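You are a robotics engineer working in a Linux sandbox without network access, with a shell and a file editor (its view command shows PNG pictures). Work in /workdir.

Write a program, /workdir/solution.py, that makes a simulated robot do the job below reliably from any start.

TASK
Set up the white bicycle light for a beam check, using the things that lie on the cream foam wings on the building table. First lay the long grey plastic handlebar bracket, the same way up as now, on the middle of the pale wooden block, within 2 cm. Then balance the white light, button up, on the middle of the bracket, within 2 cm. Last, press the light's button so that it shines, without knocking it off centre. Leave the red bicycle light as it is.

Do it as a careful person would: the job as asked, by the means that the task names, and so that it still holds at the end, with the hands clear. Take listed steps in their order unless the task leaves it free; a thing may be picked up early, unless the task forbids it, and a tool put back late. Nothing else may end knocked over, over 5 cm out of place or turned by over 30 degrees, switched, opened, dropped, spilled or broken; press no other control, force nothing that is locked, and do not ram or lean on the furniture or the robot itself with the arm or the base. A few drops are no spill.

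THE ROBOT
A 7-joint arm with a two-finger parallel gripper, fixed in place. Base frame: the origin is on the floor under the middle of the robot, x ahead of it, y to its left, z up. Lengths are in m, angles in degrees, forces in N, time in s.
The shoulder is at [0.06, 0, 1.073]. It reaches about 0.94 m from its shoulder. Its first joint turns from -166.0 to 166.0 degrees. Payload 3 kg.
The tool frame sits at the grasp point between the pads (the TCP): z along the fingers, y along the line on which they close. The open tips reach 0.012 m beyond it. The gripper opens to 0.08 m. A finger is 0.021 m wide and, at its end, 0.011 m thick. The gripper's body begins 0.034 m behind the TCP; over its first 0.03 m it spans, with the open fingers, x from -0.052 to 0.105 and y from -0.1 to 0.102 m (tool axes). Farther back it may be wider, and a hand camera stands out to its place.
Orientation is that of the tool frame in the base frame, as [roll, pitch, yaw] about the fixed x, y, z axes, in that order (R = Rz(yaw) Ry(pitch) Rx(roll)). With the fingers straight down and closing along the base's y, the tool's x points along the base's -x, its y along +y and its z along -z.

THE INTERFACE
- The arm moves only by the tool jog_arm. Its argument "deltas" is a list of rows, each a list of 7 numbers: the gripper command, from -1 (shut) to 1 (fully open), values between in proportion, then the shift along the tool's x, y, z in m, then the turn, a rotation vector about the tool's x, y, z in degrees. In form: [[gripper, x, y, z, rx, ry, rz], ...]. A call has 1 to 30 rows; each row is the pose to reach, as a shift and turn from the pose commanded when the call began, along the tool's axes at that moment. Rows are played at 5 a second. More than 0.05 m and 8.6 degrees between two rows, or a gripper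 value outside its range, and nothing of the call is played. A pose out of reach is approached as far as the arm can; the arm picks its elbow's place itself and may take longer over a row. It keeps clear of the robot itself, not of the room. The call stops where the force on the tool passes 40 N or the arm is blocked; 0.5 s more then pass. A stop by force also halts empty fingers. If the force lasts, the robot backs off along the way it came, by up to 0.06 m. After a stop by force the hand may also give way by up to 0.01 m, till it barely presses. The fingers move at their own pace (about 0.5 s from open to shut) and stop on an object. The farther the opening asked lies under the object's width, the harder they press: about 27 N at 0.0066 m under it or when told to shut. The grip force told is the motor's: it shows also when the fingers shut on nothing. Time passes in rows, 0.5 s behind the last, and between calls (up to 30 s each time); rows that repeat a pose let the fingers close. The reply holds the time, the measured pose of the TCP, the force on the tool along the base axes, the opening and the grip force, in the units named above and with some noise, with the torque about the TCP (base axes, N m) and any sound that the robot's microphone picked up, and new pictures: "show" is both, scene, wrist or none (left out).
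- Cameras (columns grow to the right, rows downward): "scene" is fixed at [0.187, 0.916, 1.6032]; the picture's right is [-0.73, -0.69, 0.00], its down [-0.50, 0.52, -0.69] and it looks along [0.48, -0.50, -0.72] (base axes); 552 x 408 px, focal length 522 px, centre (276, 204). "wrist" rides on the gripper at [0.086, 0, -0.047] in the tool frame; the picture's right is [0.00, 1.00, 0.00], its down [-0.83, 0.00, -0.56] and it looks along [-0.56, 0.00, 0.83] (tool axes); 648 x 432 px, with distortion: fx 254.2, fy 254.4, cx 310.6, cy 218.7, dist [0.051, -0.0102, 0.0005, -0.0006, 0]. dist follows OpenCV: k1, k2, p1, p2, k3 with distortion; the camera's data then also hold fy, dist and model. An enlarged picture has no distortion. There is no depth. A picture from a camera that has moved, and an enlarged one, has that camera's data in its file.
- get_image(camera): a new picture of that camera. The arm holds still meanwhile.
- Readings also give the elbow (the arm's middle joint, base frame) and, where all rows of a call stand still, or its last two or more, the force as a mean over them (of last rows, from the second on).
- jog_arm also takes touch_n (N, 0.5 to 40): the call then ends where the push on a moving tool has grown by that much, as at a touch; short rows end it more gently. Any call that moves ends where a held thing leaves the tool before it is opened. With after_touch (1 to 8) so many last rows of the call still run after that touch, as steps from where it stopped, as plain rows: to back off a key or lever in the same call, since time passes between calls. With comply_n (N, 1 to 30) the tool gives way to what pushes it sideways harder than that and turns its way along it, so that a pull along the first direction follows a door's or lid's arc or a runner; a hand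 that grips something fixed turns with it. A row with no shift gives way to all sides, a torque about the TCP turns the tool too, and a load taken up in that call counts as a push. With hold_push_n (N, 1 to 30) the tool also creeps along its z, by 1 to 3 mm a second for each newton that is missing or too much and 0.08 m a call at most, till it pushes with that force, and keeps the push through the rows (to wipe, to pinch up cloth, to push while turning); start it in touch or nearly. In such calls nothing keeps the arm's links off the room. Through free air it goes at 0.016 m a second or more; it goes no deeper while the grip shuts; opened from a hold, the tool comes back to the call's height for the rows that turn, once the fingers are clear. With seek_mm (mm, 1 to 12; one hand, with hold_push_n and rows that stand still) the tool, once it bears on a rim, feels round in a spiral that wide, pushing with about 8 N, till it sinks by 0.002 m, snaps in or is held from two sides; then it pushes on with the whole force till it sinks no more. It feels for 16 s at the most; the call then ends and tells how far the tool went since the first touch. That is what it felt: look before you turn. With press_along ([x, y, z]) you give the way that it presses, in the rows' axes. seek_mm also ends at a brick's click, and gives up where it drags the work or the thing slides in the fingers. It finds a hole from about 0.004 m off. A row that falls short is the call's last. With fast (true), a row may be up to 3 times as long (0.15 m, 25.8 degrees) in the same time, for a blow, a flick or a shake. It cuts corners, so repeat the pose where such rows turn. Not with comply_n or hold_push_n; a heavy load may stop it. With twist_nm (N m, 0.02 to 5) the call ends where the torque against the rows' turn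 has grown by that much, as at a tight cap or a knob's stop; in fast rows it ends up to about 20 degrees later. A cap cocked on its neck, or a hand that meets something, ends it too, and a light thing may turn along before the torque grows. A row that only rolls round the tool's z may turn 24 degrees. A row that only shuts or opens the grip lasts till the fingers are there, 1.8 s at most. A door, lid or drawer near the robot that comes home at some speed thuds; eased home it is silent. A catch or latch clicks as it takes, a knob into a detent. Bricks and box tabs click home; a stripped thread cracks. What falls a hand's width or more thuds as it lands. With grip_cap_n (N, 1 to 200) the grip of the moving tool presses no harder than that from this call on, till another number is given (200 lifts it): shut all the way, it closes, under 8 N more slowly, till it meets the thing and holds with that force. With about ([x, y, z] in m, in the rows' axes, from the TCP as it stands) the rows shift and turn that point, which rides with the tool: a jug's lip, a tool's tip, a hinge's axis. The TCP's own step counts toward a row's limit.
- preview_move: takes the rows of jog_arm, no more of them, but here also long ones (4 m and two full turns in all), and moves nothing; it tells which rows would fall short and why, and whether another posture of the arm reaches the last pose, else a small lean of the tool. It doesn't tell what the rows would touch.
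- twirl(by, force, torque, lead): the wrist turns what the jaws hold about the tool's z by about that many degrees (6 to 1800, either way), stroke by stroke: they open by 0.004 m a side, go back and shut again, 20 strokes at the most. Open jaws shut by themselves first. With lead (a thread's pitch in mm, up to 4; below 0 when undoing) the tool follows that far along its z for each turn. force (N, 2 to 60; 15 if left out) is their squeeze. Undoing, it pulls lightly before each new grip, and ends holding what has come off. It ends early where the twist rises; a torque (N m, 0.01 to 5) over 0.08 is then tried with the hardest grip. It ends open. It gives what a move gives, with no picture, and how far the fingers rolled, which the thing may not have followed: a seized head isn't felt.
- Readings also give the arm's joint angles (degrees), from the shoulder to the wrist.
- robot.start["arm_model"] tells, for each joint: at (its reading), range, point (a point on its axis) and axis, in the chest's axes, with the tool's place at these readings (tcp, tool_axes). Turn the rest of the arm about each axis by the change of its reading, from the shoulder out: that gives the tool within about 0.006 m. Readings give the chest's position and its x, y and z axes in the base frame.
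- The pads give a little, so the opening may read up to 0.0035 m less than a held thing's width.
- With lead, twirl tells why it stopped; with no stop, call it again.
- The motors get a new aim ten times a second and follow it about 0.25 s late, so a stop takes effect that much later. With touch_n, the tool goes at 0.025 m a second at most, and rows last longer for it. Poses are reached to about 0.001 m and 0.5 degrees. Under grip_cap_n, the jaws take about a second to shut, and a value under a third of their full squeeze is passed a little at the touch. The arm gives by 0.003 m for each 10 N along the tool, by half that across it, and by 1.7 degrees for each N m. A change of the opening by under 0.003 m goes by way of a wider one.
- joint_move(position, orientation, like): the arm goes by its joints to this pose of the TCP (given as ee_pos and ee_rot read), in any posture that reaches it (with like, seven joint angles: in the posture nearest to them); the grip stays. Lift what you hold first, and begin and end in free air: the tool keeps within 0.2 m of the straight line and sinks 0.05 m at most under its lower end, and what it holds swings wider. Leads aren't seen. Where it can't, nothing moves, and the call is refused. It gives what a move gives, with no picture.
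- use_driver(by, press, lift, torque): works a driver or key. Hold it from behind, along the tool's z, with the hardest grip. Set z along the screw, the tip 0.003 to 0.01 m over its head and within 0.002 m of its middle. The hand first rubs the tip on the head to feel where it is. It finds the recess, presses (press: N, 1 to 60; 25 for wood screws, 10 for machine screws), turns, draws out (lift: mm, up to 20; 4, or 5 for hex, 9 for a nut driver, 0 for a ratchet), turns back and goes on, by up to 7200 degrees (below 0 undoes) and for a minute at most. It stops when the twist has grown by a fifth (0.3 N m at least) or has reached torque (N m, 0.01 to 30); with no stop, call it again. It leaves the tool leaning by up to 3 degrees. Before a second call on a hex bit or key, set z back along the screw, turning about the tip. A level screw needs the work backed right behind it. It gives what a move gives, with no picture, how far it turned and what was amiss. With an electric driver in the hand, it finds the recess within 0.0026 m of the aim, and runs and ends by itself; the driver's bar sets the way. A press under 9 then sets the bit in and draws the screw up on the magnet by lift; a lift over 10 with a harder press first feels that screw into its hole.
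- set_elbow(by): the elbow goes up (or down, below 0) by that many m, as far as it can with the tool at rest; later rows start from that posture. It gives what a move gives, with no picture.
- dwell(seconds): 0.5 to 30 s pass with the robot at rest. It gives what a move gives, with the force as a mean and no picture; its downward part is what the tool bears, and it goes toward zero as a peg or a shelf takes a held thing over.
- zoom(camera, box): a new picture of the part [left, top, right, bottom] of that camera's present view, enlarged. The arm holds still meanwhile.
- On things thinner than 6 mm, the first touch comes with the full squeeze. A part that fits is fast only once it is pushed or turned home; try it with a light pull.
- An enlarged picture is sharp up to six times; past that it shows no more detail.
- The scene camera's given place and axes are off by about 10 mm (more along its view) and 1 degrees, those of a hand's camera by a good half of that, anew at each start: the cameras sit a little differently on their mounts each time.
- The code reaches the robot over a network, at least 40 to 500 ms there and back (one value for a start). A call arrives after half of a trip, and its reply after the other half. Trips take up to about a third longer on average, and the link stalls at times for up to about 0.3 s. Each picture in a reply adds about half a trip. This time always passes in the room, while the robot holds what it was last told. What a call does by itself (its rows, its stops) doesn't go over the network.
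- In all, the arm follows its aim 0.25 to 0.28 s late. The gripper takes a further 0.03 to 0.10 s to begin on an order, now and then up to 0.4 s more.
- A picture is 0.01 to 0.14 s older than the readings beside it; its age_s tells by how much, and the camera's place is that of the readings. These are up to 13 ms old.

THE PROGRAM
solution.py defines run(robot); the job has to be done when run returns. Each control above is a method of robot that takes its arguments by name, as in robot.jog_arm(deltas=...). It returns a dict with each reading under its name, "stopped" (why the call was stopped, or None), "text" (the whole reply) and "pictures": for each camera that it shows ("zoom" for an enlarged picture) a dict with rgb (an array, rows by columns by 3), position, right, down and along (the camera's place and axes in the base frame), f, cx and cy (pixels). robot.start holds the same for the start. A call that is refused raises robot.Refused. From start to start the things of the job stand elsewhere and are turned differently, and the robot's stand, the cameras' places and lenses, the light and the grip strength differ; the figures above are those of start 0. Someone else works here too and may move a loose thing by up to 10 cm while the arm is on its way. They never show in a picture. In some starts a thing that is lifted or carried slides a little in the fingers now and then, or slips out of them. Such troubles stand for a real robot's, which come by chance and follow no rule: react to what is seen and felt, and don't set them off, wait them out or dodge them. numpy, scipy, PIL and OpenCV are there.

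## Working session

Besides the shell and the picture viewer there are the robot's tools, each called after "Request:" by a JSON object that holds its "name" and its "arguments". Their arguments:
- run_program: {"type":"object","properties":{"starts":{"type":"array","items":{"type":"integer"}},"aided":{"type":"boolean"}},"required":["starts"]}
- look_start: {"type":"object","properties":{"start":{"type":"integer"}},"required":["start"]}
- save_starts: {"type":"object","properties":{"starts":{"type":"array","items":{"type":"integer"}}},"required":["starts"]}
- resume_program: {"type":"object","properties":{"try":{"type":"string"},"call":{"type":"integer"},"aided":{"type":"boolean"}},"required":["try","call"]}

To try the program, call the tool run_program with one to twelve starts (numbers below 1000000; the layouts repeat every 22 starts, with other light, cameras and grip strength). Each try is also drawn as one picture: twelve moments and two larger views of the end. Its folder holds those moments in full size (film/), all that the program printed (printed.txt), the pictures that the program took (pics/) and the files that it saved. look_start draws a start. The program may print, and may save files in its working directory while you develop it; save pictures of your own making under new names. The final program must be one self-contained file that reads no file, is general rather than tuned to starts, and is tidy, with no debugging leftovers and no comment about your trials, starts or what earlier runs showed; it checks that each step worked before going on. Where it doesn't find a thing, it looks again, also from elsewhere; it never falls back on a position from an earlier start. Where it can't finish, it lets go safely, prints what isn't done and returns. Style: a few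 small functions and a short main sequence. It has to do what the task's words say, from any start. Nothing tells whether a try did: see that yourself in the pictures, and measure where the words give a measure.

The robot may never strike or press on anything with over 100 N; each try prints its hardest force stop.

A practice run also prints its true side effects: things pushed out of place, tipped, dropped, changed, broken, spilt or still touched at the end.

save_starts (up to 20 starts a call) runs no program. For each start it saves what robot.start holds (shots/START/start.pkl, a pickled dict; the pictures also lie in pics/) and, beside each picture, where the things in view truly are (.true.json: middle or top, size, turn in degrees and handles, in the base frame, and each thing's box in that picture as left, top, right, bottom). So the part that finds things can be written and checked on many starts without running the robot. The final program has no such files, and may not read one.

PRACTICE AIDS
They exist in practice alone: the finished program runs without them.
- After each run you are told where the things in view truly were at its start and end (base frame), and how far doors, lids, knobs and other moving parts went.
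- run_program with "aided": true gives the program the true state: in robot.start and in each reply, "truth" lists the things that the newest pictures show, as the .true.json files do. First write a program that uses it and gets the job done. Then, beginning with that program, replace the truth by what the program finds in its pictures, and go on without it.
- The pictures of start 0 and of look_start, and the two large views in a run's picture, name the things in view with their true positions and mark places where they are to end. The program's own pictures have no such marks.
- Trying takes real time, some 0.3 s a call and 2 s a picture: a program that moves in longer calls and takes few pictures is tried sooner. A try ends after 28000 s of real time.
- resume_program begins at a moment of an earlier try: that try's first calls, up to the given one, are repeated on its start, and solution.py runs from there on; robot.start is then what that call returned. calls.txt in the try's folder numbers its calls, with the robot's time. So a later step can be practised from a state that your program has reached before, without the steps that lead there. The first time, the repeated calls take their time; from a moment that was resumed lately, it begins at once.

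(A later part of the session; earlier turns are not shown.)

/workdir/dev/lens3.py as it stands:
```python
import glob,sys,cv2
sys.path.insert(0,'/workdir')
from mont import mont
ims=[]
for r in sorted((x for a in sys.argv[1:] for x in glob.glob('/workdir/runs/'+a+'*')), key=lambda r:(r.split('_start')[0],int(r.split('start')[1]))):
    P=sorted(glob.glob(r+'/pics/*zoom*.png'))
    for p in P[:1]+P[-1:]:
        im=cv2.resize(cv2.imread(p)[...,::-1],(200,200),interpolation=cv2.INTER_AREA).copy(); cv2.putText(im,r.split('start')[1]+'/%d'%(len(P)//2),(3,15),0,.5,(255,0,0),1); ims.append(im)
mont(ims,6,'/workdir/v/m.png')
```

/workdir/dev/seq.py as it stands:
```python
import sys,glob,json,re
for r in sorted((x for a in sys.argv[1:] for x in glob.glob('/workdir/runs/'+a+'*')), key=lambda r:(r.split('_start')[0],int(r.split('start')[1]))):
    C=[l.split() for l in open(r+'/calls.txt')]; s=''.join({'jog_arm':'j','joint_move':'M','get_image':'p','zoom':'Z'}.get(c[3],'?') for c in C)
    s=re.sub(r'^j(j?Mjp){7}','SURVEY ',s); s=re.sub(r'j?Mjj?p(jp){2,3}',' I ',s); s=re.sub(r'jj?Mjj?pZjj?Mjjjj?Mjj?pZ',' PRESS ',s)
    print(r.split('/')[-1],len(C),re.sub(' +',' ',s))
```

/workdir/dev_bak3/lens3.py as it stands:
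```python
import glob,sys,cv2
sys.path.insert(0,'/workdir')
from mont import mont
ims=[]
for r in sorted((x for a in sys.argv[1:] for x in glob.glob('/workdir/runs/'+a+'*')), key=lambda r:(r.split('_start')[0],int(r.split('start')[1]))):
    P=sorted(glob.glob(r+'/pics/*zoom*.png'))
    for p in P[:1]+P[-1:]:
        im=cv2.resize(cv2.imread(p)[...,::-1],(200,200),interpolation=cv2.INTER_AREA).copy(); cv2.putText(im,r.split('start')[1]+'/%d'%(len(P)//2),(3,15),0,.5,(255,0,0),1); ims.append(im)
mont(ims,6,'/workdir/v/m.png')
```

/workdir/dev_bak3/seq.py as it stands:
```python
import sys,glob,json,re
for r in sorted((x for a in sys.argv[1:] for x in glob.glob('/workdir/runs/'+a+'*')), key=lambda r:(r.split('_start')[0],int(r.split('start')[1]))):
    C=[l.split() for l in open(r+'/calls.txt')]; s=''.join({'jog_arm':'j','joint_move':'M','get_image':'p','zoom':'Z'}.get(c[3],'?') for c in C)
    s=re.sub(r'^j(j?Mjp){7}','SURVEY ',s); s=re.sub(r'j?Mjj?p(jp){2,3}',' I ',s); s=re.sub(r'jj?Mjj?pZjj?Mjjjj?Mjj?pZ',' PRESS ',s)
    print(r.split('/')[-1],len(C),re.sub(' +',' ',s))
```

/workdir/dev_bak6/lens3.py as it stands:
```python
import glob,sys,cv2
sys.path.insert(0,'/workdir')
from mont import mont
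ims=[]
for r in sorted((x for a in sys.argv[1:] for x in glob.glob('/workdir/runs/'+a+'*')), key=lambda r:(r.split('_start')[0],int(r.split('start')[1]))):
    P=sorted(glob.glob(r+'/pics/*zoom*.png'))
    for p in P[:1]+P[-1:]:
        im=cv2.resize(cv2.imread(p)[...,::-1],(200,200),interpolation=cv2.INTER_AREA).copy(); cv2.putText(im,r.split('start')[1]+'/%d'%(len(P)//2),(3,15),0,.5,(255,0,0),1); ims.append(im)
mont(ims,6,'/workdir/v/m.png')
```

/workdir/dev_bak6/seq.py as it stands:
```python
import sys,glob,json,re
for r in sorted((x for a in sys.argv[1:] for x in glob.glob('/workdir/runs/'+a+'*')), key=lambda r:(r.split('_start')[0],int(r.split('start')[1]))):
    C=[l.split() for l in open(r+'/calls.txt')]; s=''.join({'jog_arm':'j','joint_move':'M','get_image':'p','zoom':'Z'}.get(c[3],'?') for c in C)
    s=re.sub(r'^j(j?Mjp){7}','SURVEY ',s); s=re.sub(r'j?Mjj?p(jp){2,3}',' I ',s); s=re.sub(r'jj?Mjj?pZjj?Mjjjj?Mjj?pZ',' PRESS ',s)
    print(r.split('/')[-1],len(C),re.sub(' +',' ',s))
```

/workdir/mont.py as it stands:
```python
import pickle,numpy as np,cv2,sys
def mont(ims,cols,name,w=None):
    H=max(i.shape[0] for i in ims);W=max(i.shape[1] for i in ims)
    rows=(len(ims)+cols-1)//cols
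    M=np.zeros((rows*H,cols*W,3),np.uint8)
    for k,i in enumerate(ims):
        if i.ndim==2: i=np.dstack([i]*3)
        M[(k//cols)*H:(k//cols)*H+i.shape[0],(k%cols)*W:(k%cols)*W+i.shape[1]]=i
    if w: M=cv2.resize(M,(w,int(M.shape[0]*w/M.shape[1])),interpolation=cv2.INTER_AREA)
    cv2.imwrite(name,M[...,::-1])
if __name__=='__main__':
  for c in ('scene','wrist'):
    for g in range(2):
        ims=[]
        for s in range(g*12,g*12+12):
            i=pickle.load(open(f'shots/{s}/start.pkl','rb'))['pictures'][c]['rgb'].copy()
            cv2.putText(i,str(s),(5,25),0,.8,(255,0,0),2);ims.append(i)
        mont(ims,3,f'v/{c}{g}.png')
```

Request:
{"name": "run_program", "arguments": {"starts": [96,97,98,99,100,101]}}

```text
start 96: the program ran to its end; ended at 272 s after 141 calls; force stops 0; side effects: none; picture: runs/051_start96/film.png
truly, at the start (base frame, m): handlebar bracket middle [0.97, 0.132, 0.898], turned -135.0 degrees; spruce block middle [0.808, -0.181, 0.9], turned -42.0 degrees; white bicycle light middle [0.71, -0.086, 0.9], turned 21.0 degrees; white light button middle [0.713, -0.085, 0.909], slid to -0.0 (shut 0.0, open 0.001); red battery lead middle [0.434, 0.152, 0.925], turned to -0.0 degrees (shut -80.0, open 80.0); red battery lead middle [0.384, 0.166, 0.922], turned to -0.3 degrees (shut -70.0, open 70.0); black battery lead middle [0.381, 0.157, 0.915], turned to -0.2 degrees (shut -70.0, open 70.0); black battery lead middle [0.417, 0.158, 0.913], turned to -0.0 degrees (shut -80.0, open 80.0); balance lead middle [0.389, 0.151, 0.905], turned to -0.1 degrees (shut -80.0, open 80.0); silver battery pack marked 5 middle [0.324, 0.222, 0.91], turned -137.0 degrees; black battery lead middle [0.456, 0.132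, 0.902], turned to 0.0 degrees (shut -80.0, open 80.0); balance lead middle [0.442, 0.087, 0.911], turned to -0.1 degrees (shut -80.0, open 80.0); balance lead middle [0.517, 0.235, 0.914], turned to -0.0 degrees (shut -80.0, open 80.0); red battery lead middle [0.465, 0.155, 0.894], turned to 0.0 degrees (shut -80.0, open 80.0); black battery lead middle [0.503, 0.189, 0.903], turned to 0.0 degrees (shut -80.0, open 80.0); black battery lead middle [0.502, 0.234, 0.906], turned to -0.2 degrees (shut -70.0, open 70.0)
truly, at the end (base frame, m): handlebar bracket middle [0.81, -0.177, 0.92], turned 162.0 degrees; spruce block middle [0.808, -0.181, 0.9], turned -42.0 degrees; white bicycle light middle [0.811, -0.174, 0.939], turned 160.0 degrees; white light button middle [0.809, -0.172, 0.949], slid to -0.0 (shut 0.0, open 0.001); rubber strap middle [0.761, -0.151, 0.935], turned to 0.4 degrees (shut -85.0, open 85.0); foam wing middle [0.58, 0.101, 0.884], turned -135.0 degrees; white battery pack middle [0.66, 0.103, 0.904], turned -133.0 degrees; blue battery pack middle [0.511, 0.026, 0.915], turned -141.0 degrees; red light button middle [1.008, -0.017, 0.91], slid to -0.0 (shut 0.0, open 0.001); fibreboard building board middle [0.727, 0.129, 0.874], turned -135.0 degrees; red bicycle light middle [1.005, -0.015, 0.9], turned -45.0 degrees; red battery lead middle [0.466, 0.093, 0.9], turned to -0.6 degrees (shut -70.0, open 70.0); blue battery pack middle [0.714, 0.215, 0.914], turned -139.0 degrees; rubber strap middle [1.031, -0.068, 0.896], turned to 0.2 degrees (shut -85.0, open 85.0); balance lead middle [0.574, 0.183, 0.9], turned to -1.6 degrees (shut -80.0, open 80.0); balance lead middle [0.442, 0.087, 0.91], turned to -0.5 degrees (shut -80.0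, open 80.0)
truly, parts that move: white light button slides from 0 (shut) to 1 (open) mm: -0 at the start, -0 to -0 on the way, -0 at the end; red battery lead turns from -80 (shut) to 80 (open) degrees: -0 at the start, -0 to -0 on the way, -0 at the end; red battery lead turns from -70 (shut) to 70 (open) degrees: -0.3 at the start, -0.3 to -0.3 on the way, -0.3 at the end; black battery lead turns from -70 (shut) to 70 (open) degrees: -0.2 at the start, -0.2 to -0.2 on the way, -0.2 at the end; black battery lead turns from -80 (shut) to 80 (open) degrees: -0 at the start, -0 to -0 on the way, -0 at the end; balance lead turns from -80 (shut) to 80 (open) degrees: -0.1 at the start, -0.1 to -0.1 on the way, -0.1 at the end; black battery lead turns from -80 (shut) to 80 (open) degrees: 0 at the start, 0 to 0 on the way, 0 at the end; balance lead turns from -80 (shut) to 80 (open) degrees: -0.1 at the start, -0.5 to -0.1 on the way, -0.5 at the end

start 97: the program ran to its end; ended at 296 s after 140 calls; force stops 0; side effects: none; picture: runs/051_start97/film.png
truly, at the start (base frame, m): handlebar bracket middle [0.392, 0.693, 0.902], turned -90.0 degrees; spruce block middle [0.704, 0.452, 0.9], turned -14.0 degrees; white bicycle light middle [0.46, 0.457, 0.899], turned -83.0 degrees; white light button middle [0.461, 0.455, 0.909], slid to -0.0 (shut 0.0, open 0.001); rubber strap middle [0.463, 0.403, 0.896], turned to 0.2 degrees (shut -85.0, open 85.0); blue battery pack middle [0.293, 0.379, 0.915], turned -96.0 degrees
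truly, at the end (base frame, m): handlebar bracket middle [0.71, 0.454, 0.92], turned -150.0 degrees; spruce block middle [0.704, 0.452, 0.9], turned -14.0 degrees; white bicycle light middle [0.713, 0.454, 0.939], turned -150.0 degrees; white light button middle [0.71, 0.453, 0.948], slid to -0.0 (shut 0.0, open 0.001); rubber strap middle [0.664, 0.431, 0.937], turned to -4.0 degrees (shut -85.0, open 85.0); foam wing middle [0.289, 0.482, 0.884], turned -90.0 degrees; white battery pack middle [0.344, 0.54, 0.904], turned -88.0 degrees; red light button middle [0.675, 0.7, 0.91], slid to -0.0 (shut 0.0, open 0.001); red bicycle light middle [0.672, 0.7, 0.9], turned 0.0 degrees; rubber strap middle [0.727, 0.681, 0.896], turned to 0.2 degrees (shut -85.0, open 85.0); blue battery pack middle [0.293, 0.379, 0.915], turned -96.0 degrees; fibreboard building board middle [0.373, 0.605, 0.874], turned -90.0 degrees; blue battery pack middle [0.303, 0.657, 0.914], turned -94.0 degrees; red battery lead middle [0.214, 0.395, 0.9], turned to -0.6 degrees (shut -70.0, open 70.0); balance lead middle [0.227, 0.535, 0.899], turned to -1.8 degrees (shut -80.0, open 80.0); balance lead middle [0.202, 0.374, 0.91], turned to -0.6 degrees (shut -80.0, open 80.0)
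truly, parts that move: white light button slides from 0 (shut) to 1 (open) mm: -0 at the start, -0 to -0 on the way, -0 at the end; rubber strap turns from -85 (shut) to 85 (open) degrees: 0.2 at the start, -5.1 to 69.7 on the way, -4 at the end; balance lead turns from -80 (shut) to 80 (open) degrees: -0.9 at the start, -1.5 to -0.9 on the way, -1.5 at the end; black battery lead turns from -80 (shut) to 80 (open) degrees: 0 at the start, 0 to 0 on the way, 0 at the end; balance lead turns from -80 (shut) to 80 (open) degrees: -0 at the start, -0 to -0 on the way, -0 at the end; red battery lead turns from -80 (shut) to 80 (open) degrees: -0 at the start, -0 to -0 on the way, -0 at the end; black battery lead turns from -80 (shut) to 80 (open) degrees: 0 at the start, 0 to 0 on the way, 0 at the end; red battery lead turns from -80 (shut) to 80 (open) degrees: 0 at the start, 0 to 0 on the way, 0 at the end

start 98: the program ran to its end; ended at 246 s after 127 calls; force stops 0; side effects: none; picture: runs/051_start98/film.png
truly, at the start (base frame, m): handlebar bracket middle [0.611, 0.694, 0.903], turned -90.0 degrees; spruce block middle [0.556, 0.476, 0.899], turned -167.0 degrees; white bicycle light middle [0.392, 0.383, 0.902], turned 144.0 degrees; white light button middle [0.389, 0.385, 0.912], slid to -0.0 (shut 0.0, open 0.001); red battery lead middle [0.149, 0.414, 0.925], turned to -0.0 degrees (shut -80.0, open 80.0); balance lead middle [0.202, 0.374, 0.911], turned to -0.1 degrees (shut -80.0, open 80.0); black battery lead middle [0.133, 0.407, 0.913], turned to -0.0 degrees (shut -80.0, open 80.0); black battery lead middle [0.179, 0.416, 0.902], turned to 0.0 degrees (shut -80.0, open 80.0); red battery lead middle [0.105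, 0.389, 0.922], turned to -0.3 degrees (shut -70.0, open 70.0); red battery lead middle [0.214, 0.395, 0.9], turned to -0.5 degrees (shut -70.0, open 70.0); black battery lead middle [0.217, 0.381, 0.898], turned to -0.3 degrees (shut -70.0, open 70.0); blue battery pack middle [0.293, 0.379, 0.915], turned -96.0 degrees; black battery lead middle [0.109, 0.38, 0.915], turned to -0.2 degrees (shut -70.0, open 70.0); red battery lead middle [0.169, 0.438, 0.894], turned to 0.0 degrees (shut -80.0, open 80.0); balance lead middle [0.119, 0.381, 0.905], turned to -0.1 degrees (shut -80.0, open 80.0); black battery lead middle [0.172, 0.489, 0.903], turned to 0.0 degrees (shut -80.0, open 80.0)
truly, at the end (base frame, m): handlebar bracket middle [0.556, 0.476, 0.919], turned -141.0 degrees; spruce block middle [0.554, 0.475, 0.899], turned -166.0 degrees; white bicycle light middle [0.555, 0.475, 0.937], turned -144.0 degrees; white light button middle [0.552, 0.474, 0.947], slid to -0.0 (shut 0.0, open 0.001); rubber strap middle [0.508, 0.447, 0.937], turned to -5.5 degrees (shut -85.0, open 85.0); foam wing middle [0.289, 0.482, 0.884], turned -90.0 degrees; white battery pack middle [0.344, 0.54, 0.904], turned -88.0 degrees; blue battery pack middle [0.291, 0.377, 0.915], turned -98.0 degrees; black battery lead middle [0.263, 0.529, 0.892], turned to -0.5 degrees (shut -70.0, open 70.0); red battery lead middle [0.259, 0.534, 0.893], turned to -1.0 degrees (shut -70.0, open 70.0); fibreboard building board middle [0.373, 0.605, 0.874], turned -90.0 degrees; balance lead middle [0.227, 0.535, 0.9], turned to -1.6 degrees (shut -80.0, open 80.0); blue battery pack middle [0.303, 0.657, 0.914], turned -94.0 degrees; black battery lead middle [0.208, 0.525, 0.89],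 turned to 0.0 degrees (shut -80.0, open 80.0); red battery lead middle [0.198, 0.543, 0.889], turned to 0.0 degrees (shut -80.0, open 80.0); balance lead middle [0.15, 0.532, 0.914], turned to -0.4 degrees (shut -80.0, open 80.0)
truly, parts that move: white light button slides from 0 (shut) to 1 (open) mm: -0 at the start, -0 to -0 on the way, -0 at the end; red battery lead turns from -80 (shut) to 80 (open) degrees: -0 at the start, -0 to -0 on the way, -0 at the end; balance lead turns from -80 (shut) to 80 (open) degrees: -0.1 at the start, -0.1 to -0.1 on the way, -0.1 at the end; black battery lead turns from -80 (shut) to 80 (open) degrees: -0 at the start, -0 to -0 on the way, -0 at the end; black battery lead turns from -80 (shut) to 80 (open) degrees: 0 at the start, 0 to 0 on the way, 0 at the end; red battery lead turns from -70 (shut) to 70 (open) degrees: -0.3 at the start, -0.3 to -0.3 on the way, -0.3 at the end; red battery lead turns from -70 (shut) to 70 (open) degrees: -0.5 at the start, -0.6 to -0.5 on the way, -0.6 at the end; black battery lead turns from -70 (shut) to 70 (open) degrees: -0.3 at the start, -0.3 to -0.3 on the way, -0.3 at the end

start 99: the program ran to its end; ended at 212 s after 118 calls; force stops 0; side effects: none; picture: runs/051_start99/film.png
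truly, at the start (base frame, m): handlebar bracket middle [0.491, 0.778, 0.898], turned -90.0 degrees; spruce block middle [0.662, 0.513, 0.897], turned -24.0 degrees; white bicycle light middle [0.556, 0.376, 0.903], turned 147.0 degrees; white light button middle [0.554, 0.378, 0.913], slid to -0.0 (shut 0.0, open 0.001); blue battery pack middle [0.293, 0.379, 0.915], turned -96.0 degrees; rubber strap middle [0.513, 0.409, 0.896], turned to 0.2 degrees (shut -85.0, open 85.0); balance lead middle [0.202, 0.374, 0.911], turned to -0.1 degrees (shut -80.0, open 80.0); foam wing middle [0.289, 0.482, 0.884], turned -90.0 degrees; black battery lead middle [0.217, 0.381, 0.898], turned to -0.3 degrees (shut -70.0, open 70.0); red battery lead middle [0.214, 0.395, 0.9], turned to -0.5 degrees (shut -70.0, open 70.0); black battery lead middle [0.179, 0.416, 0.902], turned to 0.0 degrees (shut -80.0, open 80.0); white battery pack middle [0.344, 0.539, 0.904], turned -88.0 degrees; red battery lead middle [0.169, 0.438, 0.894], turned to 0.0 degrees (shut -80.0, open 80.0); black battery lead middle [0.263, 0.529, 0.892], turned to -0.4 degrees (shut -70.0, open 70.0)
truly, at the end (base frame, m): handlebar bracket middle [0.663, 0.513, 0.917], turned -146.0 degrees; spruce block middle [0.662, 0.513, 0.897], turned -24.0 degrees; white bicycle light middle [0.666, 0.517, 0.935], turned -149.0 degrees; white light button middle [0.663, 0.516, 0.945], slid to -0.0 (shut 0.0, open 0.001); rubber strap middle [0.617, 0.493, 0.933], turned to -4.4 degrees (shut -85.0, open 85.0); foam wing middle [0.289, 0.482, 0.884], turned -90.0 degrees; white battery pack middle [0.344, 0.54, 0.904], turned -88.0 degrees; red light button middle [0.675, 0.7, 0.91], slid to -0.0 (shut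 0.0, open 0.001); red bicycle light middle [0.672, 0.7, 0.9], turned 0.0 degrees; blue battery pack middle [0.293, 0.379, 0.915], turned -96.0 degrees; rubber strap middle [0.727, 0.681, 0.896], turned to 0.2 degrees (shut -85.0, open 85.0); fibreboard building board middle [0.373, 0.605, 0.874], turned -90.0 degrees; black battery lead middle [0.263, 0.529, 0.892], turned to -0.5 degrees (shut -70.0, open 70.0); blue battery pack middle [0.303, 0.657, 0.914], turned -94.0 degrees; balance lead middle [0.227, 0.535, 0.9], turned to -1.4 degrees (shut -80.0, open 80.0); foam wing middle [0.285, 0.738, 0.883], turned -90.0 degrees
truly, parts that move: white light button slides from 0 (shut) to 1 (open) mm: -0 at the start, -0 to -0 on the way, -0 at the end; rubber strap turns from -85 (shut) to 85 (open) degrees: 0.2 at the start, 0.2 to 0.2 on the way, 0.2 at the end; balance lead turns from -80 (shut) to 80 (open) degrees: -0.1 at the start, -1.4 to -0 on the way, -1.4 at the end; black battery lead turns from -70 (shut) to 70 (open) degrees: -0.3 at the start, -0.6 to -0.3 on the way, -0.6 at the end; red battery lead turns from -70 (shut) to 70 (open) degrees: -0.5 at the start, -0.5 to -0.5 on the way, -0.5 at the end; black battery lead turns from -80 (shut) to 80 (open) degrees: 0 at the start, 0 to 0 on the way, 0 at the end; red battery lead turns from -80 (shut) to 80 (open) degrees: 0 at the start, 0 to 0 on the way, 0 at the end; black battery lead turns from -70 (shut) to 70 (open) degrees: -0.4 at the start, -0.5 to -0.4 on the way, -0.5 at the end

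start 100: the program ran to its end; ended at 434 s after 213 calls; force stops 0; side effects: none; picture: runs/051_start100/film.png
truly, at the start (base frame, m): handlebar bracket middle [0.602, 0.751, 0.897], turned -90.0 degrees; spruce block middle [0.789, 0.417, 0.899], turned 179.0 degrees; white bicycle light middle [0.338, 0.427, 0.897], turned -37.0 degrees; white light button middle [0.34, 0.426, 0.907], slid to -0.0 (shut 0.0, open 0.001); balance lead middle [0.277, 0.485, 0.9], turned to -0.9 degrees (shut -80.0, open 80.0); red battery lead middle [0.309, 0.484, 0.893], turned to -0.6 degrees (shut -70.0, open 70.0); black battery lead middle [0.313, 0.479, 0.892], turned to -0.4 degrees (shut -70.0, open 70.0); white battery pack middle [0.394, 0.489, 0.904], turned -88.0 degrees; balance lead middle [0.2, 0.482, 0.914], turned to -0.0 degrees (shut -80.0, open 80.0); black battery lead middle [0.222, 0.439, 0.903], turned to 0.0 degrees (shut -80.0, open 80.0); black battery lead middle [0.258, 0.475, 0.89], turned to 0.0 degrees (shut -80.0, open 80.0); red battery lead middle [0.248, 0.493, 0.89], turned to 0.0 degrees (shut -80.0, open 80.0); red battery lead middle [0.199, 0.364, 0.925], turned to -0.0 degrees (shut -80.0, open 80.0); blue battery pack middle [0.343, 0.329, 0.915], turned -96.0 degrees; red battery lead middle [0.214, 0.435, 0.897], turned to 0.0 degrees (shut -80.0, open 80.0); rubber strap middle [0.379, 0.391, 0.894], turned to 0.2 degrees (shut -85.0, open 85.0)
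truly, at the end (base frame, m): handlebar bracket middle [0.791, 0.419, 0.919], turned -155.0 degrees; spruce block middle [0.789, 0.417, 0.899], turned 179.0 degrees; white bicycle light middle [0.795, 0.424, 0.938], turned -153.0 degrees; white light button middle [0.792, 0.423, 0.947], slid to -0.0 (shut 0.0, open 0.001); rubber strap middle [0.745, 0.402, 0.935], turned to -3.5 degrees (shut -85.0, open 85.0); red light button middle [0.725, 0.65, 0.91], slid to -0.0 (shut 0.0, open 0.001); red bicycle light middle [0.722, 0.65, 0.9], turned 0.0 degrees; rubber strap middle [0.777, 0.631, 0.896], turned to 0.2 degrees (shut -85.0, open 85.0); foam wing middle [0.339, 0.432, 0.884], turned -90.0 degrees; white battery pack middle [0.394, 0.49, 0.904], turned -88.0 degrees; blue battery pack middle [0.343, 0.329, 0.915], turned -96.0 degrees; fibreboard building board middle [0.423, 0.555, 0.874], turned -90.0 degrees; black battery lead middle [0.313, 0.479, 0.892], turned to -0.5 degrees (shut -70.0, open 70.0); red battery lead middle [0.309, 0.484, 0.893], turned to -1.0 degrees (shut -70.0, open 70.0); blue battery pack middle [0.353, 0.607, 0.914], turned -94.0 degrees; balance lead middle [0.277, 0.485, 0.899], turned to -2.1 degrees (shut -80.0, open 80.0)
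truly, parts that move: white light button slides from 0 (shut) to 1 (open) mm: -0 at the start, -0 to -0 on the way, -0 at the end; balance lead turns from -80 (shut) to 80 (open) degrees: -0.9 at the start, -0.9 to -0.9 on the way, -0.9 at the end; red battery lead turns from -70 (shut) to 70 (open) degrees: -0.6 at the start, -0.8 to -0.6 on the way, -0.8 at the end; black battery lead turns from -70 (shut) to 70 (open) degrees: -0.4 at the start, -0.4 to -0.4 on the way, -0.4 at the end; balance lead turns from -80 (shut) to 80 (open) degrees: -0 at the start, -0 to -0 on the way, -0 at the end; black battery lead turns from -80 (shut) to 80 (open) degrees: 0 at the start, 0 to 0 on the way, 0 at the end; black battery lead turns from -80 (shut) to 80 (open) degrees: 0 at the start, 0 to 0 on the way, 0 at the end; red battery lead turns from -80 (shut) to 80 (open) degrees: 0 at the start, 0 to 0 on the way, 0 at the end

start 101: the program ran to its end; ended at 232 s after 126 calls; force stops 0; side effects: none; picture: runs/051_start101/film.png
truly, at the start (base frame, m): handlebar bracket middle [0.391, 0.647, 0.902], turned -90.0 degrees; spruce block middle [0.572, 0.484, 0.896], turned 1.0 degrees; white bicycle light middle [0.471, 0.331, 0.903], turned 1.0 degrees; white light button middle [0.474, 0.331, 0.912], slid to -0.0 (shut 0.0, open 0.001); rubber strap middle [0.525, 0.327, 0.898], turned to 0.2 degrees (shut -85.0, open 85.0); blue battery pack middle [0.293, 0.329, 0.915], turned -96.0 degrees
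truly, at the end (base frame, m): handlebar bracket middle [0.576, 0.485, 0.916], turned -142.0 degrees; spruce block middle [0.572, 0.484, 0.896], turned 1.0 degrees; white bicycle light middle [0.579, 0.485, 0.934], turned -143.0 degrees; white light button middle [0.576, 0.483, 0.944], slid to -0.0 (shut 0.0, open 0.001); rubber strap middle [0.533, 0.455, 0.932], turned to -3.2 degrees (shut -85.0, open 85.0); white battery pack middle [0.344, 0.49, 0.904], turned -88.0 degrees; foam wing middle [0.289, 0.432, 0.884], turned -90.0 degrees; blue battery pack middle [0.293, 0.329, 0.915], turned -96.0 degrees; fibreboard building board middle [0.373, 0.555, 0.874], turned -90.0 degrees; black battery lead middle [0.263, 0.479, 0.892], turned to -0.5 degrees (shut -70.0, open 70.0); blue battery pack middle [0.303, 0.607, 0.914], turned -94.0 degrees; balance lead middle [0.227, 0.485, 0.899], turned to -1.8 degrees (shut -80.0, open 80.0); foam wing middle [0.285, 0.688, 0.883], turned -90.0 degrees; red light button middle [0.675, 0.651, 0.91], slid to -0.0 (shut 0.0, open 0.001); black battery lead middle [0.208, 0.475, 0.89], turned to 0.0 degrees (shut -80.0, open 80.0); red bicycle light middle [0.672, 0.65, 0.9], turned 0.0 degrees
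truly, parts that move: white light button slides from 0 (shut) to 1 (open) mm: -0 at the start, -0 to -0 on the way, -0 at the end; rubber strap turns from -85 (shut) to 85 (open) degrees: 0.2 at the start, -3.2 to 40.1 on the way, -3.2 at the end; black battery lead turns from -70 (shut) to 70 (open) degrees: -0.4 at the start, -0.5 to -0.4 on the way, -0.5 at the end; balance lead turns from -80 (shut) to 80 (open) degrees: -0.9 at the start, -1.4 to -0.9 on the way, -1.4 at the end; red battery lead turns from -70 (shut) to 70 (open) degrees: -0.5 at the start, -0.6 to -0.2 on the way, -0.6 at the end; black battery lead turns from -70 (shut) to 70 (open) degrees: -0.3 at the start, -0.9 to -0.3 on the way, -0.9 at the end; balance lead turns from -80 (shut) to 80 (open) degrees: -0.1 at the start, -0.4 to -0.1 on the way, -0.4 at the end; black battery lead turns from -80 (shut) to 80 (open) degrees: 0 at the start, 0 to 0 on the way, 0 at the end
```

```bash
cd /workdir; cat runs/051_*/printed.txt; python3 dev/seq.py 051; python3 dev/lens3.py 051
```

```text
051_start96 141 SURVEY I I I jMjjjj I I jMjpjjjjpjjjjjj I jMjpjjjjjpjjjjj I PRESS I j
051_start97 140 SURVEY I I I jMjpjjjjpjjjjjj I jMjpjjjjjjjj I jjMjpjjjjjpjjjjj I PRESS I j
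051_start98 127 SURVEY I I I jMjpjjjjpjjjjjjjj I jMjpjjjjjpjjjjj I PRESS I j
051_start99 118 SURVEY I I I jMjpjjjjpjjjjjj I jMjpjjjjjpjjjjj I PRESS I j
051_start100 213 SURVEY I I I jMjjjj I I jMjpjjjjpjjjjj I jMjpjjj I jjMjjjjjjjpjjjjj I PRESS I PRESS I PRESS I j
051_start101 126 SURVEY I I I jMjpjjjjpjjjjjj I jMjpjjjjjjpjjjjj I PRESS I j
```

View /workdir/v/m.png

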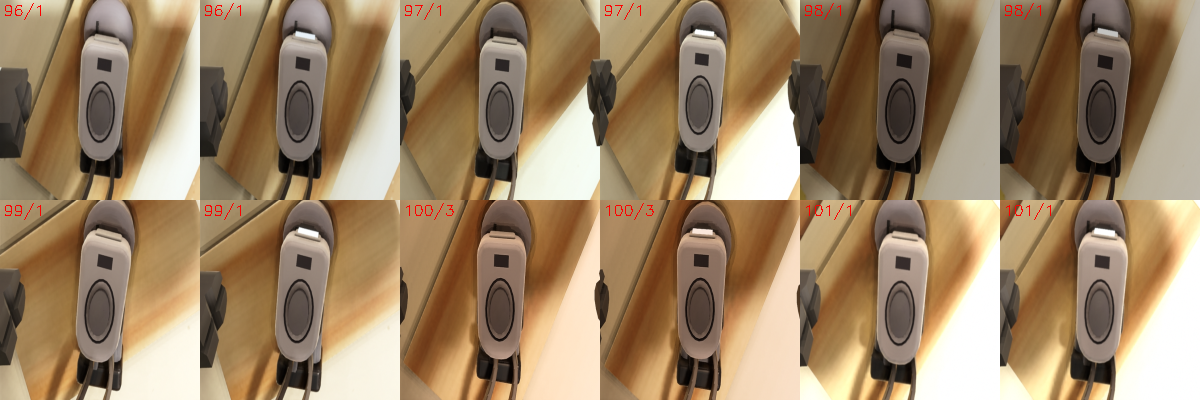

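Request:
{"name": "run_program", "arguments": {"starts": [102,103,104,105,106,107]}}

```text
start 102: the program ran to its end; ended at 276 s after 141 calls; force stops 0; side effects: none; picture: runs/052_start102/film.png
truly, at the start (base frame, m): handlebar bracket middle [0.576, 0.758, 0.897], turned -90.0 degrees; spruce block middle [0.698, 0.448, 0.898], turned 173.0 degrees; white bicycle light middle [0.625, 0.329, 0.903], turned 5.0 degrees; white light button middle [0.628, 0.329, 0.913], slid to -0.0 (shut 0.0, open 0.001); blue battery pack middle [0.293, 0.329, 0.915], turned -96.0 degrees; balance lead middle [0.202, 0.324, 0.911], turned to -0.1 degrees (shut -80.0, open 80.0); black battery lead middle [0.217, 0.331, 0.898], turned to -0.3 degrees (shut -70.0, open 70.0); red battery lead middle [0.214, 0.345, 0.9], turned to -0.5 degrees (shut -70.0, open 70.0); foam wing middle [0.289, 0.432, 0.884], turned -90.0 degrees; black battery lead middle [0.179, 0.366, 0.902], turned to 0.0 degrees (shut -80.0, open 80.0); red battery lead middle [0.149, 0.364, 0.925], turned to -0.0 degrees (shut -80.0, open 80.0); balance lead middle [0.119, 0.331, 0.905], turned to -0.1 degrees (shut -80.0, open 80.0); black battery lead middle [0.133, 0.357, 0.913], turned to -0.0 degrees (shut -80.0, open 80.0); red battery lead middle [0.169, 0.388, 0.894], turned to 0.0 degrees (shut -80.0, open 80.0); white battery pack middle [0.344, 0.489, 0.904], turned -88.0 degrees; black battery lead middle [0.172, 0.439, 0.903], turned to 0.0 degrees (shut -80.0, open 80.0)
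truly, at the end (base frame, m): handlebar bracket middle [0.702, 0.45, 0.918], turned -150.0 degrees; spruce block middle [0.698, 0.448, 0.898], turned 173.0 degrees; white bicycle light middle [0.703, 0.452, 0.936], turned -149.0 degrees; white light button middle [0.701, 0.451, 0.946], slid to -0.0 (shut 0.0, open 0.001); rubber strap middle [0.655, 0.428, 0.934], turned to -3.9 degrees (shut -85.0, open 85.0); red light button middle [0.675, 0.65, 0.91], slid to -0.0 (shut 0.0, open 0.001); red bicycle light middle [0.672, 0.65, 0.9], turned 0.0 degrees; foam wing middle [0.289, 0.432, 0.884], turned -90.0 degrees; rubber strap middle [0.727, 0.631, 0.896], turned to 0.2 degrees (shut -85.0, open 85.0); white battery pack middle [0.344, 0.49, 0.904], turned -88.0 degrees; blue battery pack middle [0.293, 0.329, 0.915], turned -96.0 degrees; fibreboard building board middle [0.373, 0.555, 0.874], turned -90.0 degrees; blue battery pack middle [0.303, 0.607, 0.914], turned -94.0 degrees; black battery lead middle [0.263, 0.479, 0.892], turned to -0.5 degrees (shut -70.0, open 70.0); foam wing middle [0.285, 0.688, 0.883], turned -90.0 degrees; balance lead middle [0.227, 0.485, 0.899], turned to -1.8 degrees (shut -80.0, open 80.0)
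truly, parts that move: white light button slides from 0 (shut) to 1 (open) mm: -0 at the start, -0 to -0 on the way, -0 at the end; balance lead turns from -80 (shut) to 80 (open) degrees: -0.1 at the start, -0.4 to -0.1 on the way, -0.4 at the end; black battery lead turns from -70 (shut) to 70 (open) degrees: -0.3 at the start, -0.9 to -0.3 on the way, -0.9 at the end; red battery lead turns from -70 (shut) to 70 (open) degrees: -0.5 at the start, -0.5 to -0.5 on the way, -0.5 at the end; black battery lead turns from -80 (shut) to 80 (open) degrees: 0 at the start, 0 to 0 on the way, 0 at the end; red battery lead turns from -80 (shut) to 80 (open) degrees: -0 at the start, -0 to -0 on the way, -0 at the end; balance lead turns from -80 (shut) to 80 (open) degrees: -0.1 at the start, -0.1 to -0.1 on the way, -0.1 at the end; black battery lead turns from -80 (shut) to 80 (open) degrees: -0 at the start, -0 to -0 on the way, -0 at the end

start 103: the program ran to its end; ended at 232 s after 123 calls; force stops 0; side effects: none; picture: runs/052_start103/film.png
truly, at the start (base frame, m): handlebar bracket middle [0.516, 0.662, 0.902], turned -90.0 degrees; spruce block middle [0.663, 0.393, 0.9], turned 11.0 degrees; white bicycle light middle [0.525, 0.412, 0.899], turned 79.0 degrees; white light button middle [0.526, 0.416, 0.908], slid to -0.0 (shut 0.0, open 0.001); blue battery pack middle [0.293, 0.329, 0.915], turned -96.0 degrees; foam wing middle [0.289, 0.432, 0.884], turned -90.0 degrees; rubber strap middle [0.539, 0.464, 0.891], turned to 0.2 degrees (shut -85.0, open 85.0); white battery pack middle [0.344, 0.489, 0.904], turned -88.0 degrees
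truly, at the end (base frame, m): handlebar bracket middle [0.664, 0.394, 0.92], turned 29.0 degrees; spruce block middle [0.663, 0.393, 0.9], turned 11.0 degrees; white bicycle light middle [0.668, 0.396, 0.938], turned -154.0 degrees; white light button middle [0.666, 0.396, 0.948], slid to -0.0 (shut 0.0, open 0.001); rubber strap middle [0.617, 0.375, 0.934], turned to 5.1 degrees (shut -85.0, open 85.0); foam wing middle [0.289, 0.432, 0.884], turned -90.0 degrees; white battery pack middle [0.344, 0.49, 0.904], turned -88.0 degrees; blue battery pack middle [0.293, 0.329, 0.915], turned -96.0 degrees; red light button middle [0.675, 0.65, 0.91], slid to -0.0 (shut 0.0, open 0.001); red bicycle light middle [0.672, 0.65, 0.9], turned 0.0 degrees; rubber strap middle [0.727, 0.631, 0.896], turned to 0.2 degrees (shut -85.0, open 85.0); fibreboard building board middle [0.373, 0.555, 0.874], turned -90.0 degrees; blue battery pack middle [0.303, 0.607, 0.914], turned -94.0 degrees; foam wing middle [0.285, 0.688, 0.883], turned -90.0 degrees
truly, parts that move: white light button slides from 0 (shut) to 1 (open) mm: -0 at the start, -0 to -0 on the way, -0 at the end; rubber strap turns from -85 (shut) to 85 (open) degrees: 0.2 at the start, 0.2 to 0.2 on the way, 0.2 at the end; red light button slides from 0 (shut) to 1 (open) mm: -0 at the start, -0 to -0 on the way, -0 at the end; black battery lead turns from -70 (shut) to 70 (open) degrees: -0.4 at the start, -0.4 to -0.4 on the way, -0.4 at the end; red battery lead turns from -70 (shut) to 70 (open) degrees: -0.6 at the start, -0.6 to -0.6 on the way, -0.6 at the end; balance lead turns from -80 (shut) to 80 (open) degrees: -0.9 at the start, -0.9 to -0.9 on the way, -0.9 at the end; red battery lead turns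 from -70 (shut) to 70 (open) degrees: -0.5 at the start, -0.5 to -0.5 on the way, -0.5 at the end; black battery lead turns from -70 (shut) to 70 (open) degrees: -0.3 at the start, -0.3 to -0.3 on the way, -0.3 at the end

start 104: the program ran to its end; ended at 282 s after 139 calls; force stops 0; side effects: none; picture: runs/052_start104/film.png
truly, at the start (base frame, m): handlebar bracket middle [0.61, 0.663, 0.902], turned -90.0 degrees; spruce block middle [0.602, 0.46, 0.897], turned 161.0 degrees; white bicycle light middle [0.39, 0.417, 0.898], turned -157.0 degrees; white light button middle [0.388, 0.416, 0.908], slid to -0.0 (shut 0.0, open 0.001); red battery lead middle [0.149, 0.364, 0.925], turned to -0.0 degrees (shut -80.0, open 80.0); red battery lead middle [0.105, 0.339, 0.922], turned to -0.3 degrees (shut -70.0, open 70.0); black battery lead middle [0.133, 0.357, 0.913], turned to -0.0 degrees (shut -80.0, open 80.0); black battery lead middle [0.109, 0.33, 0.915], turned to -0.2 degrees (shut -70.0, open 70.0); balance lead middle [0.119, 0.331, 0.905], turned to -0.1 degrees (shut -80.0, open 80.0); black battery lead middle [0.179, 0.366, 0.902], turned to 0.0 degrees (shut -80.0, open 80.0); balance lead middle [0.15, 0.482, 0.914], turned to -0.0 degrees (shut -80.0, open 80.0); silver battery pack marked 5 middle [0.022, 0.336, 0.91], turned -92.0 degrees; balance lead middle [0.202, 0.324, 0.911], turned to -0.1 degrees (shut -80.0, open 80.0); black battery lead middle [0.172, 0.439, 0.903], turned to 0.0 degrees (shut -80.0, open 80.0); black battery lead middle [0.139, 0.471, 0.906], turned to -0.2 degrees (shut -70.0, open 70.0); red battery lead middle [0.169, 0.388, 0.894], turned to 0.0 degrees (shut -80.0, open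 80.0)
truly, at the end (base frame, m): handlebar bracket middle [0.605, 0.455, 0.917], turned -130.0 degrees; spruce block middle [0.602, 0.46, 0.897], turned 161.0 degrees; white bicycle light middle [0.603, 0.455, 0.936], turned -131.0 degrees; white light button middle [0.601, 0.453, 0.946], slid to -0.0 (shut 0.0, open 0.001); rubber strap middle [0.565, 0.416, 0.935], turned to -4.7 degrees (shut -85.0, open 85.0); white battery pack middle [0.344, 0.49, 0.904], turned -88.0 degrees; foam wing middle [0.289, 0.432, 0.884], turned -90.0 degrees; blue battery pack middle [0.293, 0.329, 0.915], turned -96.0 degrees; fibreboard building board middle [0.373, 0.555, 0.874], turned -90.0 degrees; blue battery pack middle [0.303, 0.607, 0.914], turned -94.0 degrees; balance lead middle [0.227, 0.485, 0.9], turned to -1.6 degrees (shut -80.0, open 80.0); red light button middle [0.673, 0.653, 0.91], slid to -0.0 (shut 0.0, open 0.001); red bicycle light middle [0.67, 0.653, 0.9], turned -1.0 degrees; red battery lead middle [0.214, 0.345, 0.9], turned to -0.6 degrees (shut -70.0, open 70.0); black battery lead middle [0.208, 0.475, 0.89], turned to 0.0 degrees (shut -80.0, open 80.0); foam wing middle [0.285, 0.688, 0.883], turned -90.0 degrees
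truly, parts that move: white light button slides from 0 (shut) to 1 (open) mm: -0 at the start, -0 to -0 on the way, -0 at the end; red battery lead turns from -80 (shut) to 80 (open) degrees: -0 at the start, -0 to -0 on the way, -0 at the end; red battery lead turns from -70 (shut) to 70 (open) degrees: -0.3 at the start, -0.3 to -0.3 on the way, -0.3 at the end; black battery lead turns from -80 (shut) to 80 (open) degrees: -0 at the start, -0 to -0 on the way, -0 at the end; black battery lead turns from -70 (shut) to 70 (open) degrees: -0.2 at the start, -0.2 to -0.2 on the way, -0.2 at the end; balance lead turns from -80 (shut) to 80 (open) degrees: -0.1 at the start, -0.1 to -0.1 on the way, -0.1 at the end; black battery lead turns from -80 (shut) to 80 (open) degrees: 0 at the start, 0 to 0 on the way, 0 at the end; balance lead turns from -80 (shut) to 80 (open) degrees: -0 at the start, -0 to -0 on the way, -0 at the end

start 105: the program ran to its end; ended at 579 s after 299 calls; force stops 0; side effects: none; picture: runs/052_start105/film.png
truly, at the start (base frame, m): handlebar bracket middle [0.434, 0.739, 0.9], turned -90.0 degrees; spruce block middle [0.782, 0.514, 0.897], turned -179.0 degrees; white bicycle light middle [0.467, 0.377, 0.903], turned 47.0 degrees; white light button middle [0.469, 0.38, 0.912], slid to -0.0 (shut 0.0, open 0.001); blue battery pack middle [0.293, 0.379, 0.915], turned -96.0 degrees; rubber strap middle [0.507, 0.414, 0.896], turned to 0.2 degrees (shut -85.0, open 85.0); foam wing middle [0.289, 0.482, 0.884], turned -90.0 degrees; white battery pack middle [0.344, 0.54, 0.904], turned -88.0 degrees; balance lead middle [0.202, 0.374, 0.911], turned to -0.1 degrees (shut -80.0, open 80.0);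 black battery lead middle [0.217, 0.381, 0.898], turned to -0.3 degrees (shut -70.0, open 70.0); red battery lead middle [0.214, 0.395, 0.9], turned to -0.5 degrees (shut -70.0, open 70.0); black battery lead middle [0.263, 0.529, 0.892], turned to -0.4 degrees (shut -70.0, open 70.0); black battery lead middle [0.179, 0.416, 0.902], turned to 0.0 degrees (shut -80.0, open 80.0); red battery lead middle [0.149, 0.414, 0.925], turned to -0.0 degrees (shut -80.0, open 80.0); red battery lead middle [0.259, 0.534, 0.893], turned to -0.6 degrees (shut -70.0, open 70.0); balance lead middle [0.227, 0.535, 0.9], turned to -0.9 degrees (shut -80.0, open 80.0)
truly, at the end (base frame, m): handlebar bracket middle [0.782, 0.516, 0.917], turned -150.0 degrees; spruce block middle [0.782, 0.515, 0.897], turned -179.0 degrees; white bicycle light middle [0.792, 0.522, 0.935], turned -148.0 degrees; white light button middle [0.79, 0.521, 0.945], slid to -0.0 (shut 0.0, open 0.001); rubber strap middle [0.744, 0.497, 0.932], turned to -2.5 degrees (shut -85.0, open 85.0); red light button middle [0.675, 0.701, 0.91], slid to -0.0 (shut 0.0, open 0.001); rubber strap middle [0.727, 0.681, 0.896], turned to 0.2 degrees (shut -85.0, open 85.0); red bicycle light middle [0.672, 0.7, 0.9], turned 0.0 degrees; foam wing middle [0.289, 0.482, 0.884], turned -90.0 degrees; white battery pack middle [0.344, 0.54, 0.904], turned -88.0 degrees; blue battery pack middle [0.293, 0.379, 0.915], turned -96.0 degrees; fibreboard building board middle [0.373, 0.605, 0.874], turned -90.0 degrees; black battery lead middle [0.263, 0.529, 0.892], turned to -0.5 degrees (shut -70.0, open 70.0); blue battery pack middle [0.303, 0.657, 0.914], turned -94.0 degrees
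truly, parts that move: white light button slides from 0 (shut) to 1 (open) mm: -0 at the start, -0 to -0 on the way, -0 at the end; rubber strap turns from -85 (shut) to 85 (open) degrees: 0.2 at the start, 0.2 to 0.2 on the way, 0.2 at the end; balance lead turns from -80 (shut) to 80 (open) degrees: -0.1 at the start, -0.1 to -0.1 on the way, -0.1 at the end; black battery lead turns from -70 (shut) to 70 (open) degrees: -0.3 at the start, -0.4 to -0.3 on the way, -0.4 at the end; red battery lead turns from -70 (shut) to 70 (open) degrees: -0.5 at the start, -0.6 to -0.5 on the way, -0.6 at the end; black battery lead turns from -70 (shut) to 70 (open) degrees: -0.4 at the start, -0.4 to -0.4 on the way, -0.4 at the end; black battery lead turns from -80 (shut) to 80 (open) degrees: 0 at the start, 0 to 0 on the way, 0 at the end; red battery lead turns from -80 (shut) to 80 (open) degrees: -0 at the start, -0 to -0 on the way, -0 at the end

start 106: the program ran to its end; ended at 264 s after 144 calls; force stops 0; side effects: none; picture: runs/052_start106/film.png
truly, at the start (base frame, m): handlebar bracket middle [0.572, 0.726, 0.901], turned -90.0 degrees; spruce block middle [0.753, 0.501, 0.898], turned -169.0 degrees; white bicycle light middle [0.558, 0.391, 0.902], turned -82.0 degrees; white light button middle [0.559, 0.389, 0.912], slid to -0.0 (shut 0.0, open 0.001); blue battery pack middle [0.343, 0.379, 0.915], turned -96.0 degrees; balance lead middle [0.252, 0.374, 0.911], turned to -0.1 degrees (shut -80.0, open 80.0); red battery lead middle [0.264, 0.395, 0.9], turned to -0.5 degrees (shut -70.0, open 70.0); red battery lead middle [0.199, 0.414, 0.925], turned to -0.0 degrees (shut -80.0, open 80.0); black battery lead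 middle [0.267, 0.381, 0.898], turned to -0.3 degrees (shut -70.0, open 70.0); black battery lead middle [0.229, 0.416, 0.902], turned to 0.0 degrees (shut -80.0, open 80.0); foam wing middle [0.339, 0.482, 0.884], turned -90.0 degrees; black battery lead middle [0.222, 0.489, 0.903], turned to 0.0 degrees (shut -80.0, open 80.0); balance lead middle [0.277, 0.535, 0.9], turned to -1.0 degrees (shut -80.0, open 80.0); black battery lead middle [0.313, 0.529, 0.892], turned to -0.4 degrees (shut -70.0, open 70.0); red battery lead middle [0.219, 0.438, 0.894], turned to 0.0 degrees (shut -80.0, open 80.0); red battery lead middle [0.309, 0.534, 0.893], turned to -0.6 degrees (shut -70.0, open 70.0)
truly, at the end (base frame, m): handlebar bracket middle [0.754, 0.499, 0.918], turned -151.0 degrees; spruce block middle [0.753, 0.501, 0.898], turned -169.0 degrees; white bicycle light middle [0.755, 0.499, 0.936], turned -151.0 degrees; white light button middle [0.752, 0.498, 0.946], slid to -0.0 (shut 0.0, open 0.001); rubber strap middle [0.705, 0.476, 0.934], turned to -2.4 degrees (shut -85.0, open 85.0); foam wing middle [0.339, 0.482, 0.884], turned -90.0 degrees; white battery pack middle [0.394, 0.54, 0.904], turned -88.0 degrees; red light button middle [0.725, 0.701, 0.91], slid to -0.0 (shut 0.0, open 0.001); red bicycle light middle [0.722, 0.7, 0.9], turned 0.0 degrees; blue battery pack middle [0.343, 0.379, 0.915], turned -96.0 degrees; rubber strap middle [0.777, 0.681, 0.896], turned to 0.2 degrees (shut -85.0, open 85.0); fibreboard building board middle [0.422, 0.605, 0.874], turned -90.0 degrees; black battery lead middle [0.313, 0.529, 0.892], turned to -0.5 degrees (shut -70.0, open 70.0); red battery lead middle [0.309, 0.534, 0.893], turned to -1.0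 degrees (shut -70.0, open 70.0); blue battery pack middle [0.353, 0.657, 0.914], turned -94.0 degrees; balance lead middle [0.277, 0.535, 0.899], turned to -1.8 degrees (shut -80.0, open 80.0)
truly, parts that move: white light button slides from 0 (shut) to 1 (open) mm: -0 at the start, -0 to -0 on the way, -0 at the end; balance lead turns from -80 (shut) to 80 (open) degrees: -0.1 at the start, -0.3 to -0.1 on the way, -0.3 at the end; red battery lead turns from -70 (shut) to 70 (open) degrees: -0.5 at the start, -0.5 to -0.5 on the way, -0.5 at the end; red battery lead turns from -80 (shut) to 80 (open) degrees: -0 at the start, -0 to -0 on the way, -0 at the end; black battery lead turns from -70 (shut) to 70 (open) degrees: -0.3 at the start, -0.9 to -0.3 on the way, -0.9 at the end; black battery lead turns from -80 (shut) to 80 (open) degrees: 0 at the start, 0 to 0 on the way, 0 at the end; black battery lead turns from -80 (shut) to 80 (open) degrees: 0 at the start, 0 to 0 on the way, 0 at the end; balance lead turns from -80 (shut) to 80 (open) degrees: -1 at the start, -1.4 to -1 on the way, -1.4 at the end

start 107: the program ran to its end; ended at 314 s after 152 calls; force stops 0; side effects: none; picture: runs/052_start107/film.png
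truly, at the start (base frame, m): handlebar bracket middle [0.766, -0.566, 0.897], turned 180.0 degrees; spruce block middle [0.427, -0.789, 0.899], turned -103.0 degrees; white bicycle light middle [0.468, -0.454, 0.896], turned -139.0 degrees; white light button middle [0.466, -0.456, 0.906], slid to -0.0 (shut 0.0, open 0.001); blue battery pack middle [0.329, -0.293, 0.915], turned 174.0 degrees; foam wing middle [0.432, -0.289, 0.884], turned -180.0 degrees; rubber strap middle [0.424, -0.487, 0.893], turned to 0.2 degrees (shut -85.0, open 85.0); balance lead middle [0.324, -0.202, 0.911], turned to -0.1 degrees (shut -80.0, open 80.0); black battery lead middle [0.331, -0.217, 0.898], turned to -0.3 degrees (shut -70.0, open 70.0); red battery lead middle [0.345, -0.214, 0.9], turned to -0.5 degrees (shut -70.0, open 70.0); white battery pack middle [0.49, -0.344, 0.904], turned -178.0 degrees; black battery lead middle [0.366, -0.179, 0.902], turned to 0.0 degrees (shut -80.0, open 80.0); red battery lead middle [0.364, -0.149, 0.925], turned to -0.0 degrees (shut -80.0, open 80.0); black battery lead middle [0.357, -0.133, 0.913], turned to -0.0 degrees (shut -80.0, open 80.0); red battery lead middle [0.388, -0.169, 0.894], turned to 0.0 degrees (shut -80.0, open 80.0); black battery lead middle [0.479, -0.263, 0.892], turned to -0.4 degrees (shut -70.0, open 70.0)
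truly, at the end (base frame, m): handlebar bracket middle [0.432, -0.788, 0.919], turned 109.0 degrees; spruce block middle [0.427, -0.789, 0.899], turned -103.0 degrees; white bicycle light middle [0.433, -0.789, 0.937], turned 109.0 degrees; white light button middle [0.432, -0.786, 0.947], slid to -0.0 (shut 0.0, open 0.001); rubber strap middle [0.419, -0.736, 0.934], turned to -1.8 degrees (shut -85.0, open 85.0); rubber strap middle [0.653, -0.707, 0.896], turned to 0.2 degrees (shut -85.0, open 85.0); red light button middle [0.674, -0.655, 0.91], slid to -0.0 (shut 0.0, open 0.001); red bicycle light middle [0.674, -0.652, 0.9], turned -91.0 degrees; foam wing middle [0.432, -0.289, 0.884], turned 180.0 degrees; white battery pack middle [0.49, -0.344, 0.904], turned -178.0 degrees; blue battery pack middle [0.329, -0.293, 0.915], turned 174.0 degrees; fibreboard building board middle [0.555, -0.372, 0.874], turned 180.0 degrees
truly, parts that move: white light button slides from 0 (shut) to 1 (open) mm: -0 at the start, -0 to -0 on the way, -0 at the end; rubber strap turns from -85 (shut) to 85 (open) degrees: 0.2 at the start, 0.2 to 0.2 on the way, 0.2 at the end; balance lead turns from -80 (shut) to 80 (open) degrees: -0.1 at the start, -1.5 to -0 on the way, -1.5 at the end; black battery lead turns from -70 (shut) to 70 (open) degrees: -0.3 at the start, -0.3 to -0.3 on the way, -0.3 at the end; red battery lead turns from -70 (shut) to 70 (open) degrees: -0.5 at the start, -0.5 to -0.5 on the way, -0.5 at the end; black battery lead turns from -80 (shut) to 80 (open) degrees: 0 at the start, 0 to 0 on the way, 0 at the end; red battery lead turns from -80 (shut) to 80 (open) degrees: -0 at the start, -0 to -0 on the way, -0 at the end; black battery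 lead turns from -80 (shut) to 80 (open) degrees: -0 at the start, -0 to -0 on the way, -0 at the end
```

```bash
cd /workdir; cat runs/052_*/printed.txt; python3 dev/seq.py 052; python3 dev/lens3.py 052; cp v/m.png v/m1.png; python3 - <<'E'
import glob,cv2,sys,numpy as np
sys.path.insert(0,'/workdir')
from mont import mont
F=sorted(glob.glob('runs/052_start107/film/*.png')); ims=[]
for f in F:
    im=cv2.resize(cv2.imread(f)[...,::-1][:,50:590],None,fx=.6,fy=.6,interpolation=cv2.INTER_AREA).copy(); cv2.putText(im,f.split('/')[-1],(3,15),0,.5,(255,255,0),1); ims.append(im)
mont(ims,4,'v/m.png')
E
```

```text
052_start102 141 SURVEY I I I jMjjj I I jMjpjjjjpjjjjjj I jMjpjjjjjjpjjjjj I PRESS I j
052_start103 123 SURVEY I I I jMjpjjjjpjjjjjj I jMjpjjjjjpjjjjj I PRESS I j
052_start104 139 SURVEY I I I jMjpjjj I jMjpjjjjpjjjjj I jMjpjjjjjpjjjjj I PRESS I j
052_start105 299 SURVEY I I I jMjpjjjjpjjjjjj I jMjpjjjjjpjjjjj I PRESS I PRESS I PRESS I PRESS I PRESS I PRESS I PRESS I PRESS I j
052_start106 144 SURVEY I I I jMjpjjjjpjjjjj I jMjpjjjjjjjj I jMjpjjjjjpjjjjj I PRESS I j
052_start107 152 SURVEY I I I jMjpjjjjpjjjjjj I jMjpjjjjj I I jjMjpjjjjjpjjjjj I PRESS I j
```

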